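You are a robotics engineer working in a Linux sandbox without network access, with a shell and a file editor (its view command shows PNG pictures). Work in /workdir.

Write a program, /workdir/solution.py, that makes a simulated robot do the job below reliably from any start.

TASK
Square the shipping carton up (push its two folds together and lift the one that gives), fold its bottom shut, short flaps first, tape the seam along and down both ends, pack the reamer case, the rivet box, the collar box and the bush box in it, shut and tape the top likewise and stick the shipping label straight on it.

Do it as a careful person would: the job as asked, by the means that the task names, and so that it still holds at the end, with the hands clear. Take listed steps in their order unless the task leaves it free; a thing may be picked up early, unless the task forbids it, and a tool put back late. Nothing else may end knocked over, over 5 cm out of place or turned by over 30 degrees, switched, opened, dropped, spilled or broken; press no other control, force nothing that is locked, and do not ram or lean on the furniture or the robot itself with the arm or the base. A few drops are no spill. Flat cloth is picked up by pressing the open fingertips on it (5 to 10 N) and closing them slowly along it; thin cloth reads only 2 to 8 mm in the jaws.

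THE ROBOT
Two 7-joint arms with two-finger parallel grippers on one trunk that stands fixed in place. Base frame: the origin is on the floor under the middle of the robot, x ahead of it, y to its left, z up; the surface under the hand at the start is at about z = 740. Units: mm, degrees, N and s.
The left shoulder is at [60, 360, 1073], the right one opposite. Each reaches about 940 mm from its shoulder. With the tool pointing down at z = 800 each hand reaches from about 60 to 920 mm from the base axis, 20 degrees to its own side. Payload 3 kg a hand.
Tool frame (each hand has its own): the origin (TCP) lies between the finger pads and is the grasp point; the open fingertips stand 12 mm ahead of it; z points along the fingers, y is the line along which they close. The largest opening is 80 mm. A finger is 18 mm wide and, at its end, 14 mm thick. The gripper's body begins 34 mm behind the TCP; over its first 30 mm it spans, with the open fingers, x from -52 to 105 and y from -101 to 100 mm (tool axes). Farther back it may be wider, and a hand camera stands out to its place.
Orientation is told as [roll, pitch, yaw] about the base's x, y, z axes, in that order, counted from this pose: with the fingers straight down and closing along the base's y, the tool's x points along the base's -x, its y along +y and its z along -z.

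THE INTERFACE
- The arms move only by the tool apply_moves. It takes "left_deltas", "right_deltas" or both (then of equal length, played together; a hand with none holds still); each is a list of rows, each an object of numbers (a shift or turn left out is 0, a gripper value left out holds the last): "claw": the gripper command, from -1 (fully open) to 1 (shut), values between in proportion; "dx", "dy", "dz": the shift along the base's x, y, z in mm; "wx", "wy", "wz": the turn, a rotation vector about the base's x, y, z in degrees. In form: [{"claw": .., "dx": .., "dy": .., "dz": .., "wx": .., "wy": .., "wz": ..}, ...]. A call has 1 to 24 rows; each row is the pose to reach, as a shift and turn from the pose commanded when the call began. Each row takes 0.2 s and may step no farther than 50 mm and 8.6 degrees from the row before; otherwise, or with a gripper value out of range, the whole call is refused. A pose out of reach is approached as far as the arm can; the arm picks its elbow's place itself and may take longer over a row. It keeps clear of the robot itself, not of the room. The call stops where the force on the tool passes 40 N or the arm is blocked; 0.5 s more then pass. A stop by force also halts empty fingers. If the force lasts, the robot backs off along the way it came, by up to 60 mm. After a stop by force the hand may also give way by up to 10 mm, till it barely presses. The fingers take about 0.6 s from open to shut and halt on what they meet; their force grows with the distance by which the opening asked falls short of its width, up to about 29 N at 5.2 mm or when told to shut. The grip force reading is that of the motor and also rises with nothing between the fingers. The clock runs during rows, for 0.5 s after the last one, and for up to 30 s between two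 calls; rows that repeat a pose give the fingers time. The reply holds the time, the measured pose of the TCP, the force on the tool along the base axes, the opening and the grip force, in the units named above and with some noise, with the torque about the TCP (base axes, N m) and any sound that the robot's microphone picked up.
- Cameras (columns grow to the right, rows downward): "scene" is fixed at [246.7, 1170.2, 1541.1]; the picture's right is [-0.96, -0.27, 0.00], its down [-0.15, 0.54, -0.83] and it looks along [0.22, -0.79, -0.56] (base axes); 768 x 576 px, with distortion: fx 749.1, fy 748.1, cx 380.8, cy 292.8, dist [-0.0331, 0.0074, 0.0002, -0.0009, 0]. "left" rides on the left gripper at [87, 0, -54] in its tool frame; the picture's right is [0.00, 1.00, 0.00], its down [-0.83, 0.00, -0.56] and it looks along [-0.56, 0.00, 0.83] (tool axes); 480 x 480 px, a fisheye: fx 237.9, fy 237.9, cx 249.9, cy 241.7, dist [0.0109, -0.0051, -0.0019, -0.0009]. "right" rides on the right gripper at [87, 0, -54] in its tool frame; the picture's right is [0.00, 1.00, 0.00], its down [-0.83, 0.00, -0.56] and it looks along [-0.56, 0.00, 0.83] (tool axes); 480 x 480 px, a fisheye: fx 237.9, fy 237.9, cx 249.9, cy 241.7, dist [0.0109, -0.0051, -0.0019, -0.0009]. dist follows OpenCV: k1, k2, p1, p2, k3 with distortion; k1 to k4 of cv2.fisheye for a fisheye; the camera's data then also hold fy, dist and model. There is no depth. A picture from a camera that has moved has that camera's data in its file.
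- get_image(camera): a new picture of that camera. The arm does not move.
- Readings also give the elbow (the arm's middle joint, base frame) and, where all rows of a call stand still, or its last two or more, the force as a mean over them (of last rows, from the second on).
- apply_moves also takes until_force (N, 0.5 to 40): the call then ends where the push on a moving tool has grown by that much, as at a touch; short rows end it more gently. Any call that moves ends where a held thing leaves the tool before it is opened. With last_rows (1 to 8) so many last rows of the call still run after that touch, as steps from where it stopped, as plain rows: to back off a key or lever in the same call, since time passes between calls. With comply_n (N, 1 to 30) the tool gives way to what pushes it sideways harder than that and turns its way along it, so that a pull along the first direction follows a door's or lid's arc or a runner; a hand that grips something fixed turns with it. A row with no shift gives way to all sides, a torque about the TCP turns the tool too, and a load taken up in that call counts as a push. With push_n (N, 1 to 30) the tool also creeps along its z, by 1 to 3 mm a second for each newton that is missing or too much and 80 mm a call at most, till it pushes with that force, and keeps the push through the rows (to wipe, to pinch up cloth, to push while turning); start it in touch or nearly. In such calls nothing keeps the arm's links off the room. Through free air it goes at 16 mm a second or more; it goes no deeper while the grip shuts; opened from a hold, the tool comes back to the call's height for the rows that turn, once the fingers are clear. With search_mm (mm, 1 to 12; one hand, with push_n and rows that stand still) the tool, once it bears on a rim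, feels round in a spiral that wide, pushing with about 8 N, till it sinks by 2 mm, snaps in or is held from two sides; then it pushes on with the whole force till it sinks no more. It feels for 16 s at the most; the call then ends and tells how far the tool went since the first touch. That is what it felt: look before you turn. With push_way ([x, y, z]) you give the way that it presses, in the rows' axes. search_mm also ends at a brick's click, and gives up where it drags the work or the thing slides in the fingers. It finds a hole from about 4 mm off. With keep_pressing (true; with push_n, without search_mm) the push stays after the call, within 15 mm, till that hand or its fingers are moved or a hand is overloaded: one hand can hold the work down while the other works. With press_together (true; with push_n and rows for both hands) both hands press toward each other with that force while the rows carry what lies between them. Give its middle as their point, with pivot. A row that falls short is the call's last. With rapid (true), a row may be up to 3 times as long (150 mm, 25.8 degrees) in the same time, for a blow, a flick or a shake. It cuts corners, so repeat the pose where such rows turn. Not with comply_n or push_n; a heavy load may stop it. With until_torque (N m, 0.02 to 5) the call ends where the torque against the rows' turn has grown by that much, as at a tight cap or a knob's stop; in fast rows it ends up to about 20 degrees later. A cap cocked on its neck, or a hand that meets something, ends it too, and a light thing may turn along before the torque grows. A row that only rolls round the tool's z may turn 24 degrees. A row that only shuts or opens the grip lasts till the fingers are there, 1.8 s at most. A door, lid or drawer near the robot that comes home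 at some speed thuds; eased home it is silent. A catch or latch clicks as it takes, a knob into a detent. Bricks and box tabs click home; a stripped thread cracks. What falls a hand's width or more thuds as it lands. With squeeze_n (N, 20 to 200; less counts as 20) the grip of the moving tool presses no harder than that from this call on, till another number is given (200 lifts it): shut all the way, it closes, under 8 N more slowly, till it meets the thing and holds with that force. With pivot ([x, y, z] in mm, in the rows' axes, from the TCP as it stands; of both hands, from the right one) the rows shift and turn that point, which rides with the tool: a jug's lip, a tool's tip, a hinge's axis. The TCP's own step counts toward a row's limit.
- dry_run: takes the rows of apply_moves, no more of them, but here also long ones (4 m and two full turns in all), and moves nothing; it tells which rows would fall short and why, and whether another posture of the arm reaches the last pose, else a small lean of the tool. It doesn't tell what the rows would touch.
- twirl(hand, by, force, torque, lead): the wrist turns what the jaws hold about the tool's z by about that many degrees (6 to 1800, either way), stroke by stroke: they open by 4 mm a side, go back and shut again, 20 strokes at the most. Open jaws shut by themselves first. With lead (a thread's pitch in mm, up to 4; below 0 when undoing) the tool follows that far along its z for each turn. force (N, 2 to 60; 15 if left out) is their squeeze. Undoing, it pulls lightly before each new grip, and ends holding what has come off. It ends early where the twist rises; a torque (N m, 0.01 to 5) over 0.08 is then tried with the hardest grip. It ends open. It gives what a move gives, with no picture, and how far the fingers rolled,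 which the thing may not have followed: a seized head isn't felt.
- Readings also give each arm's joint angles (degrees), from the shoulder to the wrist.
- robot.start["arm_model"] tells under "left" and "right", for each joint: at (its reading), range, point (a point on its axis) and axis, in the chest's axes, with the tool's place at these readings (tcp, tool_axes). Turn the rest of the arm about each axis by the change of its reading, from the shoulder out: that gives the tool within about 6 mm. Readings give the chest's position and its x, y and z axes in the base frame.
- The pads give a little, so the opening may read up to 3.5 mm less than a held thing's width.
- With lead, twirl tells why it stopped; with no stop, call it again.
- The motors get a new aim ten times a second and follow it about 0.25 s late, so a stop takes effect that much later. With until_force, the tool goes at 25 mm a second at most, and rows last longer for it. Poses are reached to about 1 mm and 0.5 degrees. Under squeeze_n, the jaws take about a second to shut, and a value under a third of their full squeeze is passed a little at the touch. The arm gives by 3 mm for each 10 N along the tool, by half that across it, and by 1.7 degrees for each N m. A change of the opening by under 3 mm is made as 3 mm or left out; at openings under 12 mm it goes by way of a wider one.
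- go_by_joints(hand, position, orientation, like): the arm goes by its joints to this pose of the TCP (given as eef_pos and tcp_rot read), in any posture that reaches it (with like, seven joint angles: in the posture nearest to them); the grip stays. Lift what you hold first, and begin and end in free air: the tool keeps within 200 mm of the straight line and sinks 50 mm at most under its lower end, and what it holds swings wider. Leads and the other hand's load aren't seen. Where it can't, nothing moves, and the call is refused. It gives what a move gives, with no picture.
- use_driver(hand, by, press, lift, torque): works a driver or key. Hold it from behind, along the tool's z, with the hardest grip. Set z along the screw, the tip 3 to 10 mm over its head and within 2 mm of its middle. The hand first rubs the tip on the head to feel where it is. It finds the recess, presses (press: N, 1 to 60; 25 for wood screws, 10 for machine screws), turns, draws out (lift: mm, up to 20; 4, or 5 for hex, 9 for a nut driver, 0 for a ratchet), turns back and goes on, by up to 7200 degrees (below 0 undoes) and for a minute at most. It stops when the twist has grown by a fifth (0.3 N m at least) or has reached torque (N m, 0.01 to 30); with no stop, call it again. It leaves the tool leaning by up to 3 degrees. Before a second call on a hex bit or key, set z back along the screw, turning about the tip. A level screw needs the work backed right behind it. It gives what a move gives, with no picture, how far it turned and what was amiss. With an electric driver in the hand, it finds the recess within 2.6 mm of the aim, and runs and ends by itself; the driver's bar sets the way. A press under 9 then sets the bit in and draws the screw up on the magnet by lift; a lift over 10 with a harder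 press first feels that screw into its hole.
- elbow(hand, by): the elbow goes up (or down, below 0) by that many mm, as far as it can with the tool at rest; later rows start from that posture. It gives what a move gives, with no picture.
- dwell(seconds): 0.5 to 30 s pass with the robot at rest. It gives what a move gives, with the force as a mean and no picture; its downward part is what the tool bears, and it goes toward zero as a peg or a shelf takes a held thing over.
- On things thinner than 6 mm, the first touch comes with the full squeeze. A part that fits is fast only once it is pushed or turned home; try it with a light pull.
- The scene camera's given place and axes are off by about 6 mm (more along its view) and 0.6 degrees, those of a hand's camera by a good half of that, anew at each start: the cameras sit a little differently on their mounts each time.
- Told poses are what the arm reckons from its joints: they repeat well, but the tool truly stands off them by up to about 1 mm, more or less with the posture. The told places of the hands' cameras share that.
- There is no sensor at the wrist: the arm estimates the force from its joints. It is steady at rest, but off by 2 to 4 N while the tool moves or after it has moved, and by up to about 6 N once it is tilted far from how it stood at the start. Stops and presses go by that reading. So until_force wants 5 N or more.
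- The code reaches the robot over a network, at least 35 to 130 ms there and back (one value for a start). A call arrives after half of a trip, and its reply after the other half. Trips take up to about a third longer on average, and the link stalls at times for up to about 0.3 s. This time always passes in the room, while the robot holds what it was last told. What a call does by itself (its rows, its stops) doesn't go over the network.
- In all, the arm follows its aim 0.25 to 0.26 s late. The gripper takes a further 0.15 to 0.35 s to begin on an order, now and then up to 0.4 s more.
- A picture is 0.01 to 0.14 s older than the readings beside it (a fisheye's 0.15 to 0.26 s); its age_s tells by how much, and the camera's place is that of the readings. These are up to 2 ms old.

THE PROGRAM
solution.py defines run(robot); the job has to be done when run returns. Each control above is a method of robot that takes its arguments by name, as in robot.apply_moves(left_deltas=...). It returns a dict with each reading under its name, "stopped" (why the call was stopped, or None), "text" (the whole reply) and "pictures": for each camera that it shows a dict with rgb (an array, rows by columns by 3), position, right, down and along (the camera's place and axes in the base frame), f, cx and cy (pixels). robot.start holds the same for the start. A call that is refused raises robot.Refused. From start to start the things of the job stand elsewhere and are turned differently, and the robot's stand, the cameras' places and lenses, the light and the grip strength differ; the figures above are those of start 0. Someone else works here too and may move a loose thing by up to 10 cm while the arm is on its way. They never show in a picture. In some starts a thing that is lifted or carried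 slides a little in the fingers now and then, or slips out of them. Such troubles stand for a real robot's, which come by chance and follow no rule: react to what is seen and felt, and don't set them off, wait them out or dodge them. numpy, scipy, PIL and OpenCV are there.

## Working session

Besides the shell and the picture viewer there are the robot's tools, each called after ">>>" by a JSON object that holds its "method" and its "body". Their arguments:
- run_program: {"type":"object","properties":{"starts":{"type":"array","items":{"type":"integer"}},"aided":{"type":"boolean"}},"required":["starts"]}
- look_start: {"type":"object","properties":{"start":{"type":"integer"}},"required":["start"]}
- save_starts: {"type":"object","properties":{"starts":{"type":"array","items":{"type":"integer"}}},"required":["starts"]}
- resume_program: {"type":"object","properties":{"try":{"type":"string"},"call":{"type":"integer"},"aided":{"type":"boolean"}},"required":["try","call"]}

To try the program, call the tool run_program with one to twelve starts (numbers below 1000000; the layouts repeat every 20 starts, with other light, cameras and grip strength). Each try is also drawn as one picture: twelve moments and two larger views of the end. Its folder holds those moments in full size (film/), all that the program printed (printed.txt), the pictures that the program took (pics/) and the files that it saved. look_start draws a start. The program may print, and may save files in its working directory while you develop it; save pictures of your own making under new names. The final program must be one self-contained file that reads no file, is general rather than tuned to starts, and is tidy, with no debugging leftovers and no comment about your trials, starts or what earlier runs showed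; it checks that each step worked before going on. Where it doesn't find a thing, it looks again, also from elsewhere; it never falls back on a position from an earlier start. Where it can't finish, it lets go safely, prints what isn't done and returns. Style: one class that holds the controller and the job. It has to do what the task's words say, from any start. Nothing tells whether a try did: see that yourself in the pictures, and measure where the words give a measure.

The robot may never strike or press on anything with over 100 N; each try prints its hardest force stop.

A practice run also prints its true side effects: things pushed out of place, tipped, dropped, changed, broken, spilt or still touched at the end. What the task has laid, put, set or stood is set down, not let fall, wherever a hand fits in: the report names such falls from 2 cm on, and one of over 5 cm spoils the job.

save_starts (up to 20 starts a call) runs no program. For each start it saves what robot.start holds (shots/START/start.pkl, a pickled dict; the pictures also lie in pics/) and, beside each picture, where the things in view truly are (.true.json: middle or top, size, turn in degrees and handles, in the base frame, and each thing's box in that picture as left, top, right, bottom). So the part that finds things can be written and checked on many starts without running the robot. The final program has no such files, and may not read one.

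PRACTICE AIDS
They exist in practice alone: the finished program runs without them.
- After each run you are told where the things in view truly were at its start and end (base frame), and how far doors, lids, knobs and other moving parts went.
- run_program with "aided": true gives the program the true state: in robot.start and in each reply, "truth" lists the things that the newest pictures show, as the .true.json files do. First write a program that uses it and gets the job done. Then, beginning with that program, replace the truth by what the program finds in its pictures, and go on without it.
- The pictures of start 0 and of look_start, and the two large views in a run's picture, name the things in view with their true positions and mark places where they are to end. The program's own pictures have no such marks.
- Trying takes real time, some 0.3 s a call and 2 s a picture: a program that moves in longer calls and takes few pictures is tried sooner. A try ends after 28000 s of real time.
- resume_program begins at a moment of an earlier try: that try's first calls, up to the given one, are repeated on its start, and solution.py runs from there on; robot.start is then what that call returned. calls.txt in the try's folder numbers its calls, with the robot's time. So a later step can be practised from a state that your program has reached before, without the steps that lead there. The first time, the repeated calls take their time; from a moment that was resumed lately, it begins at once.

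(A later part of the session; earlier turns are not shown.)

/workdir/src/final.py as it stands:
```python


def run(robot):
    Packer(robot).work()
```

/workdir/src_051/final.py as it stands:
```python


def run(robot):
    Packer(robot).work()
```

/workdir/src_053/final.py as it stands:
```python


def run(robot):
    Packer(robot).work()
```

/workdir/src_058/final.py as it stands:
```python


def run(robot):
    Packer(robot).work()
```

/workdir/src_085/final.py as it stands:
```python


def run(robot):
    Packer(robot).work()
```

```bash
cd /workdir/src; cat aid.py; cat ../dev/st.py; cat ../dev/ed.py; cat ../lg ../sm ../ctx
```

```text
import time
Trouble=RuntimeError
np.set_printoptions(precision=1,suppress=True,linewidth=200)
class Dev(Packer):
    TRUTH=True
    def __init__(s,robot):
        s.f=open('log.txt','a'); s.n=0; s.T={}; s.note(robot.start); super().__init__(robot)
    def log(s,*a): print(*a,file=s.f,flush=True)
    def note(s,o):
        if o.get('truth'): s.fresh={t['name'].replace('shipping carton ',''):t for t in o['truth']}; s.T.update(s.fresh)
    def call(s,name,**kw):
        import sys
        o=super().call(name,**kw); s.n+=1; s.note(o); s.last=o
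        f=sys._getframe(1)
        while f.f_code.co_name in('call','play','move','one','both','grip','travel','look','pic','release','carry'): f=f.f_back
        if 'left_eef_pos' in o and name!='get_image':
            hs=[h for h in HANDS if h+'_deltas' in kw or kw.get('hand')==h] or HANDS
            s.log(f"#{s.n} t={o['time_s']} {f.f_code.co_name}",*[f"{h[0].upper()} {np.round(o[h+'_eef_pos']).astype(int)} {np.round(o[h+'_tcp_rot']).astype(int)} F{np.round(o[h+'_ft_force']).astype(int)} M{o[h+'_torque']} o{o[h+'_opening']:.0f}{'g%.0f'%o[h+'_grip_force'] if o[h+'_grip_force']>5 else ''} Q{np.round(o[h+'_joint angles']).astype(int)}" for h in hs],o['stopped'] or '',
              *[f'{k}: {v}' for k,v in o.items() if not any(k.startswith(p) for p in('left_','right_','chest','time_s','stopped','text','truth','pictures','right joints','left joints'))])
        return o
    def pic(s,c='scene'):
        o=s.call('get_image',camera=c); out=[]
        for t in o.get('truth') or []:
            n=t['name']
            if n=='shipping carton': out.insert(0,f"carton {t['centre']} yaw {t['yaw']} tilt {t['tilt']}")
            elif n=='shipping label' and t['centre'][2]!=815: out.insert(0,f"LABEL {t['centre']} yaw {t['yaw']} tilt {t['tilt']} z {t['foot_top_z']}")
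            elif 'now' in t: out.append(''.join(w[0] for w in n.split()[2:]).replace('bbf','Bb').replace('btf','Bt').replace('bw','Bw')+f"={t['now']:.1f}")
        s.log(f'#{s.n} PIC',c,' '.join(sorted(out))); return o
    def tf(s,n,dz=0,dyaw=0,key='centre'):
        t=s.T[n]; p=t[key] if key=='centre' else t[key][0]
        return level(p[0],p[1],p[2]+dz,t['yaw']+dyaw)
    def restore(s):
        import pickle,base64; s.slant=0; s.__dict__.update(pickle.loads(base64.b64decode(STATE)))
    def save(s):
        import pickle
        pickle.dump({k:v for k,v in s.__dict__.items() if k in('mount','wood','boxes','sizes','gun','gun_home','gun_out','label','carton','flaps','spot','slant','near_edge','left_edge','leaflet','tumbled','foot')},open(f'state_{s.n:04}.pkl','wb'))
    def look(s,*hands):
        import pickle,sys
        V=[]
        for h in hands:
            v,=super().look(h); V.append(v); tag=getattr(s,'tag',None) or sys._getframe(1).f_code.co_name
            pickle.dump(dict(hand=h,tag=tag,picture=s.last['pictures'][h],truth=s.last.get('truth'),opening=s.opening(h),tool=s.pose(h),mount=s.mount[h],wood=s.wood[h],carton=s.carton,boxes=dict(s.boxes),gun=s.gun,label=s.label,n=s.n),open(f'v_{s.n:03}_{tag}_{h}.pkl','wb'))
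        return V
    def snap(s,tag,*hands):
        s.tag=tag; s.look(*hands); s.tag=None
    def err(s,F,n,key='centre',d=0,per=360):
        r=f"{n} {F[:3,3]} {yaw_of(F):.1f} fit {s.fits}"
        if n in getattr(s,'fresh',{}):
            t=s.fresh[n]; p=t[key] if key=='centre' else t[key][0]; r+=f" err {F[:2,3]-p[:2]} {wrap(yaw_of(F)-t.get('yaw',0)-d,per):.1f} tilt {t.get('tilt')}"
        s.log('    SEEN',r)
    def seek(s,name,locate,*a):
        s.fits=[]
        def l(*b):
            r=locate(*b); s.fits.append(round(float(r[1]),2)); return r
        try: return super().seek(name,l,*a)
        except Trouble: s.log('    NOT FOUND',name,s.fits); raise
    def find_box(s,name,*a,**k): super().find_box(name,*a,**k); s.err(s.boxes[name],name,per=180)
    def check_neighbours(s,name,v):
        b=dict(s.boxes); super().check_neighbours(name,v)
        for n in b:
            if b[n] is not s.boxes[n]: s.fits=f'nb moved {apart(b[n],s.boxes[n])[0]:.0f}'; s.err(s.boxes[n],n,per=180)
    def hover_gun(s):
        r=super().hover_gun(); s.fits=(GF[:],r); GF.clear(); s.err(s.gun,'red tape gun','handles'); return r
    def search_gun(s):
        try: super().search_gun()
        finally: s.fits=('SEARCH',GF[:],s.gun[:3,2].round(2).tolist()); GF.clear(); s.err(s.gun,'red tape gun','handles')
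    def find_label(s,*a): super().find_label(*a); s.err(s.label,'shipping label',d=90)
    def find_flat(s,*a): super().find_flat(*a); s.err(s.carton,'shipping carton')
    def survey(s):
        super().survey(); s.log('    SURVEY spot',s.spot,'slant',round(s.slant),'edges',s.near_edge,s.left_edge,'leaflet',s.leaflet[:2,3])
    def find_carton(s,flaps):
        before=s.carton; s.fresh={}; s.T={k:v for k,v in s.T.items() if 'wall' not in k and 'flap' not in k and k!='shipping carton'}
        try: r=super().find_carton(flaps)
        finally: s.log('    CARTON',*[f"{p[:2,3]} yaw {math.degrees(math.atan2(-p[0,1],p[1,1])):.1f} moved {apart(p,before)[0]:.0f} flaps {fl.astype(int)} shear {sh:.0f} fit {fit:.2f};" for p,fl,sh,fit in LAST],s.truth_carton(LAST[-1][0]) if LAST else ''); LAST.clear()
        if flaps==CLOSED: s.log('    TAPE',taped_share(r.views,s.carton))
        return r
    def truth_carton(s,p):
        T=s.T; r=''
        for a,b in (('shipping carton','back wall'),('left wall','right wall')):
            if a in T and b in T: r=f"err {p[:2,3]-(np.array(T[a]['centre'][:2])+T[b]['centre'][:2])/2}"; break
        return r+' '+' '.join(sorted(''.join(w[0] for w in n.split()).replace('bbf','Bb').replace('btf','Bt').replace('bw','Bw')+f"={t['now']:.0f}" for n,t in T.items() if 'now' in t and ('flap' in n or n=='left wall')))
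    def gun_droop(s,l):
        r=super().gun_droop(l); t=s.T.get('red tape gun'); tr=None
        if t:
            inv=np.linalg.inv(s.pose('right')); h=place(inv,t['handles'][0]); c=place(inv,t['centre']); tr=np.degrees(np.arctan2(c[2]-h[2],h[0]-c[0])).round(1)
        s.log('    DROOP %.1f'%-gap(np.eye(4),r)[1][1],'true',tr); return r
    def feel_roller(s,t):
        r=super().feel_roller(t); s.log('    FEEL %.1f'%r); return r
    def release_gun(s,*a):
        s.pic('scene'); super().release_gun(*a)
    def drop_at(s,where):
        s.stand_by(yaw=50); s.hover_gun(); s.gun_home=s.gun; s.gun_out=True
        s.grasp_gun(s.gun_grasp(s.gun,GUN_GRIP,-1),s.return_gun); way=s.gun_way(s.gun,GUN_GRIP)
        g=lambda x,z,l,y=0:s.gun_pose(GUN_HOLD,x,y,z,l)
        there=[g(30,40-s.foot,10,-160),g(136,6,6,-130),g(132,6,6)]; back=[g(-20,105,10,-160),g(-100,120,15,-40),g(-150,110,25)]
        path=way[:where] if isinstance(where,int) else way+(there if where[0]=='t' else back)[:int(where[1])]
        s.move(right=path,mm=45,deg=8.4); s.release('right',58); s.call('dwell',seconds=2); s.pic('scene'); s.pic('right')
        s.log('DROPPED',where,s.T.get('red tape gun')); s.let_go()
    def drops(s,*W):
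        for w in W:
            try: s.drop_at(w)
            except Trouble as e: s.log('EARLY',e); s.let_go()
            s.attempt(s.stow_gun,3); s.find_carton(s.flaps); s.log('RECOVERED',w)
    def drop_views(s,w):
        s.drop_at(w); s.tag='drop'
        for o in OUTLOOKS: s.look_over(*o)
        s.stand_by()
        for p in ((380,-120,1180,15,40),(620,-80,1180,15,90),(400,-330,1080,35,60),(600,-330,1080,35,110)):
            s.travel(right=eye(p[:3],*p[3:]),height=1040,hold=1); s.look('right')
        s.stand_by(yaw=50); s.pic('scene')
    def recover(s):
        s.gun_home=s.gun
        try: s.find_carton(s.flaps)
        except Trouble as e: s.log('EARLY',e)
        s.stand_by(yaw=50); s.attempt(s.stow_gun,3); s.find_carton(s.flaps); s.put_right(); s.log('RECOVERED'); s.pic('scene')
    DROP=None
    def bring_over(s,over):
        if not s.DROP: return super().bring_over(over)
        y,z=s.DROP.pop(0); beside=frame(place(s.carton,(0,250,165)),over[:3,:3]); s.carry(shift(0,0,-95)@beside)
        y0=place(np.linalg.inv(s.carton),over[:3,3])[1]; at=frame(place(s.carton,(0,max(y,y0),z)),over[:3,:3])
        s.move(left=[beside,beside,frame(place(s.carton,(0,max(y,y0),165)),over[:3,:3]),at]); s.grip('left',80,4); s.inside()
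        raise RuntimeError('dropped on purpose')
    def inside(s):
        s.snap('inside','left'); inv=np.linalg.inv(s.carton)
        s.log('    INSIDE',*[f"{n[:4]} {place(inv,t['centre']).round()} yaw {t['yaw']:.0f} tilt {t['tilt']};" for n,t in s.fresh.items() if n in BOXES and np.abs(place(inv,t['centre'])[:2]).max()<160])
    first=0
    def plan(s): return super().plan()[s.first:]
    def work(s,first=0): s.first=first; super().work()
    WATCH=False
    def move(s,left=None,right=None,**k):
        import sys; r=super().move(left,right,**k)
        if s.WATCH and left is not None and sys._getframe(1).f_code.co_name=='run_tape':
            s.call('get_image',camera='scene'); T=s.fresh; s.log('    WATCH',*[f"{n} {T[n]['centre'][:2]}" for n in T if n in('shipping carton','left wall','right wall','back wall')],T.get('shipping carton',{}).get('yaw'))
        return r
    def let_go(s):
        import sys,traceback; s.log('MISHAP',sys.exc_info()[1],'' if isinstance(sys.exc_info()[1],Trouble) else traceback.format_exc()); s.save(); s.pic('scene'); s.snap('mishap',*HANDS); super().let_go()
    def attempt(s,step,*a):
        s.log('STEP',getattr(step,'__name__',None) or step.args,f'#{s.n}'); s.save(); return super().attempt(step,*a)
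LAST=[]; GF=[]
def noting(f):
    def g(*a):
        r=f(*a); GF.append(round(float(r[1]),2)); return r
    return g
locate_gun,locate_tilted_gun=noting(locate_gun),noting(locate_tilted_gun)
_lle=locate_label_end
def locate_label_end(v,e):
    r=_lle(v,e); print('    LABELEND',place(np.linalg.inv(e),r[0][:3,3]),round(wrap(yaw_of(r[0])-yaw_of(e)),1),round(r[1],2),file=open('log.txt','a')); return r
_locate_carton=locate_carton
def locate_carton(*a):
    r=_locate_carton(*a); LAST.append(r); return r
def dev(job):
    def run(robot):
        s=Dev(robot)
        try: job(s)
        except Trouble as e:
            s.log('TROUBLE',e,s.now['text'][:0]); s.pic('scene'); s.pic('left'); s.pic('right')
        except Exception:
            import traceback; s.log(traceback.format_exc())
    return run
# usage: st.py RUN N 'body'  -> src/r.py
import sys,glob,pickle,base64
f=[f for f in sorted(glob.glob(f'/workdir/runs/{sys.argv[1]}/state_*.pkl')) if int(f[-8:-4])<=int(sys.argv[2])][-1]; print(f)
open('/workdir/src/r.py','w').write(f"STATE={base64.b64encode(open(f,'rb').read())!r}\n@dev\ndef run(s):\n    s.restore(); s.n={sys.argv[2]}\n    {sys.argv[3]}\n")
import os; os.system('/workdir/src/mk r.py')
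import os
os.chdir('/workdir/src')
def sub(f,a,b):
    s=open(f).read(); assert s.count(a)==1,(f,a,s.count(a)); open(f,'w').write(s.replace(a,b))
def cut(f,a,b,new):
    s=open(f).read(); i=s.index(a); j=s.index(b,i) if b else len(s); open(f,'w').write(s[:i]+new+s[j:])
H,S,M,V,P,A='p1_head.py','p1_see.py','p2_motion.py','p3_vision.py','p4_job.py','aid.py'
#!/bin/bash
d=$(ls -d /workdir/runs/${1}* | tail -1); sed 's/M\[[^]]*\]//g; s/Q\[[^]]*\]//g; s/  */ /g; s/\[ /[/g' $d/log.txt | cut -c1-${2:-230}
#!/bin/bash
# short summary of runs: steps, mishaps, carton sightings
for d in /workdir/runs/${1}*; do echo "== $(basename $d) $(grep -oE ' t=[0-9]+' $d/log.txt | tail -1) $(cat $d/printed.txt | tr '\n' '|' | cut -c1-${3:-400})"; grep -E "${2:-MISHAP|NOT FOUND|Traceback|Error}" $d/log.txt | sed 's/M\[[^]]*\]//g; s/Q\[[^]]*\]//g; s/  */ /g; s/\[ /[/g' | cut -c1-${4:-200}; done
#!/bin/bash
# ctx RUN before after width : lines round each MISHAP
./lg $1 ${4:-190} | grep -v "let_go\| PIC " | grep -B${2:-4} -A${3:-3} "^MISHAP\|^TROUBLE\|Traceback"
```

```bash
cd /workdir/dev; cat fuzz.py | head -80; timeout 550 python3 fuzz.py 8 | grep -v "^not run" | tail -20
```

```text
"""fake robot with random faults; reports exceptions and lines never run"""
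import sys,glob,pickle,random,traceback,io,contextlib as cl,copy,numpy as np
src=''.join(open(f).read() for f in sorted(glob.glob('/workdir/src/p[1-4]*.py'))); G={}
open('/tmp/sol.py','w').write(src); code=compile(src,'/tmp/sol.py','exec'); exec(code,G); globals().update({k:v for k,v in G.items() if not k.startswith('__')})
D=pickle.load(open('/workdir/dev/scenes.pkl','rb')); hit=set()
mon=sys.monitoring; mon.use_tool_id(1,'c')
def line(c,n):
    if c.co_filename=='/tmp/sol.py': hit.add(n)
    return mon.DISABLE
mon.register_callback(1,mon.events.LINE,line); mon.set_events(1,mon.events.LINE)
class Refused(Exception): pass
class Robot:
    Refused=Refused
    def __init__(s,p):
        s.p=p; s.T={'left':frame((412,342,1057),DOWN),'right':frame((588,13,1084),DOWN)}; s.o={h:80. for h in HANDS}; s.n=0; s.start=s.reply(); s.f=0
    def reply(s,stopped=None):
        s.n+=1; r=dict(stopped=stopped,text='',heard=random.choice(['','snap']),pictures={h:None for h in HANDS})
        for h in HANDS:
            r.update({h+'_eef_pos':s.T[h][:3,3].tolist(),h+'_tcp_rot':Rotation.from_matrix(s.T[h][:3,:3]@DOWN).as_euler('xyz',degrees=True).tolist(),h+'_opening':s.o[h],h+'_grip_force':0,h+'_torque':[0,0,0],
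              h+'_ft_force':[0,(s.n%3)*9*SIDE[h]*(1 if random.random()<.9 else -1) if 0 else 0,0],h+'_joint angles':[0,0,random.choice([0,50]),0,0,0,0],h+'_elbow':[0,0,random.choice([1300,1380])]})
        if getattr(s,'pinch',0): r['left_ft_force']=[0,9,0]; r['right_ft_force']=[0,-9,0]
        return r
    def apply_moves(s,until_force=None,**k):
        f=sys._getframe(1); names=[]
        while f: names.append(f.f_code.co_name); L=f.f_locals if f.f_code.co_name in('pick','tip_over') else locals().get('L'); f=f.f_back
        s.pinch='tip_over' in names and 'free' in L and random.random()>s.p
        import json; json.dumps(k)
        for h in HANDS:
            rows=k.get(h+'_deltas')
            if not rows: continue
            assert 1<=len(rows)<=24; last=np.zeros(6)
            for r in rows:
                v=np.array([r[a] for a in('dx','dy','dz','wx','wy','wz')]); assert np.isfinite(v).all()
                assert np.linalg.norm(v[:3]-last[:3])<=50.001 and apart(frame(axes=rot(last[3:],1)),frame(axes=rot(v[3:],1)))[1]<=8.601,(names,v,last); last=v; assert -1<=r.get('claw',0)<=1
            s.T[h]=frame(s.T[h][:3,3]+v[:3],rot(v[3:],1)@s.T[h][:3,:3])
            if 'claw' in r:
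                s.o[h]=40*(1-r['claw'])
                if s.o[h]==0 and random.random()>s.p: s.o[h]=L['grasp'].span if 'pick' in names else (54 if 'tip_gun' in names else 22) if 'grasp_gun' in names else 0
        if random.random()<s.p/12:
            if random.random()<.5: s.o={h:0 for h in HANDS}
            return s.reply('stopped in row 1: the held thing left the tool; x')
        if until_force and (any(n in names for n in('feel_roller','drag','lower'))!=(random.random()<s.p/2)): return s.reply('the force changed by as much as was asked; x')
        return s.reply()
    def get_image(s,camera): return s.reply()
    def dwell(s,seconds): return s.reply()
    def elbow(s,hand,by): float(by); return s.reply()
    def go_by_joints(s,hand,position,orientation,like):
        if random.random()<s.p: raise Refused('no')
        s.T[hand]=frame(position,Rotation.from_euler('xyz',orientation,degrees=True).as_matrix()@DOWN); return s.reply()
def trial(k,p):
    d=copy.deepcopy(D[k]); R=Robot(p); s=Packer(R); bad=lambda q=1:random.random()<p*q
    jog=lambda T,q=1:level(*(T[:2,3]+np.random.uniform(-70,70,2)),T[2,3],yaw_of(T)+random.uniform(-30,30)) if bad(q) else T
    G['make_view']=lambda *a:SimpleNamespace(told=np.eye(4),colours=np.zeros(3)); G['wood_colour']=lambda v:0; G['classify']=lambda c:0
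    G['true_mounts']=lambda v:{h:np.eye(4) for h in HANDS}; G['table_edges']=lambda *a:(d['near_edge'],d['left_edge'])
    fit=lambda:0.1 if bad() else .8
    G['locate_leaflet']=lambda *a:(d['leaflet'],fit()); G['locate_flat']=lambda *a:(jog(d['carton'] if s.carton is None else s.carton),fit())
    def box(v,name,w,size,taken):
        T=jog(s.boxes.get(name,d['boxes'][name]),.5); return level(*T[:2,3],TABLE+size[2],yaw_of(T)),fit()*(1 if size==BOXES[name] else random.uniform(0,1.5))
    def gun(*a):
        T=d['gun'] if s.gun is None else s.gun
        if 'tape gun' in s.tumbled and bad(3): T=level(random.uniform(350,650),random.uniform(-450,-150),769,random.uniform(-180,180))@turn(X,random.choice([0,180]))
        return jog(T,.5),fit()
    def tilted(*a):
        T=level(random.uniform(350,650),random.uniform(-450,-150),769,random.uniform(-180,180))@turn(X,random.choice([0,180,90,-80]))
        return T,fit()
    G['locate_tilted_gun']=tilted; G['locate_label_end']=lambda v,e:(e@shift(0,12,0) if bad(3) else e,fit())
    def label(v,w,h=75,f=.3):
        if h!=75: return s.carton,fit()
        return (d['label'],fit()) if w[1]-w[0]>50 else (d['label'],.9-fit())
    G.update(locate_box=box,locate_gun=gun,locate_label=label,held_at=lambda *a:(random.choice([20,-30]) if bad() else GUN_GRIP,40+random.random()),taped_share=lambda *a:1-bad(),seen_inside=lambda *a:400*bad(3),
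      locate_carton=lambda v,g,foot,e,*a:(g@shift(30,0,0) if bad() else g,np.array(e,float)+40*bad(.5),0.,fit()))
    out=io.StringIO(); lg=s.let_go
    def let_go():
        if not isinstance(sys.exc_info()[1],(RuntimeError,Refused)): print(traceback.format_exc()[-700:],file=sys.stderr)
        lg()
    s.let_go=let_go
    with cl.redirect_stdout(out): s.work()
    return R.n,out.getvalue().splitlines()
if __name__=='__main__':
    n=int(sys.argv[1]); seen=set(); done=0
371 ['The carton is packed, taped and labelled.']
done 7 of 8 []
```

```bash
cd /workdir/src; cat p[1-4]*.py final.py > ../solution.py; python3 -m py_compile ../solution.py; wc ../solution.py; cp -r /workdir/src /workdir/src_087; cp ../solution.py /workdir/final_087.py
```

```text
 1819 11663 94589 ../solution.py
```

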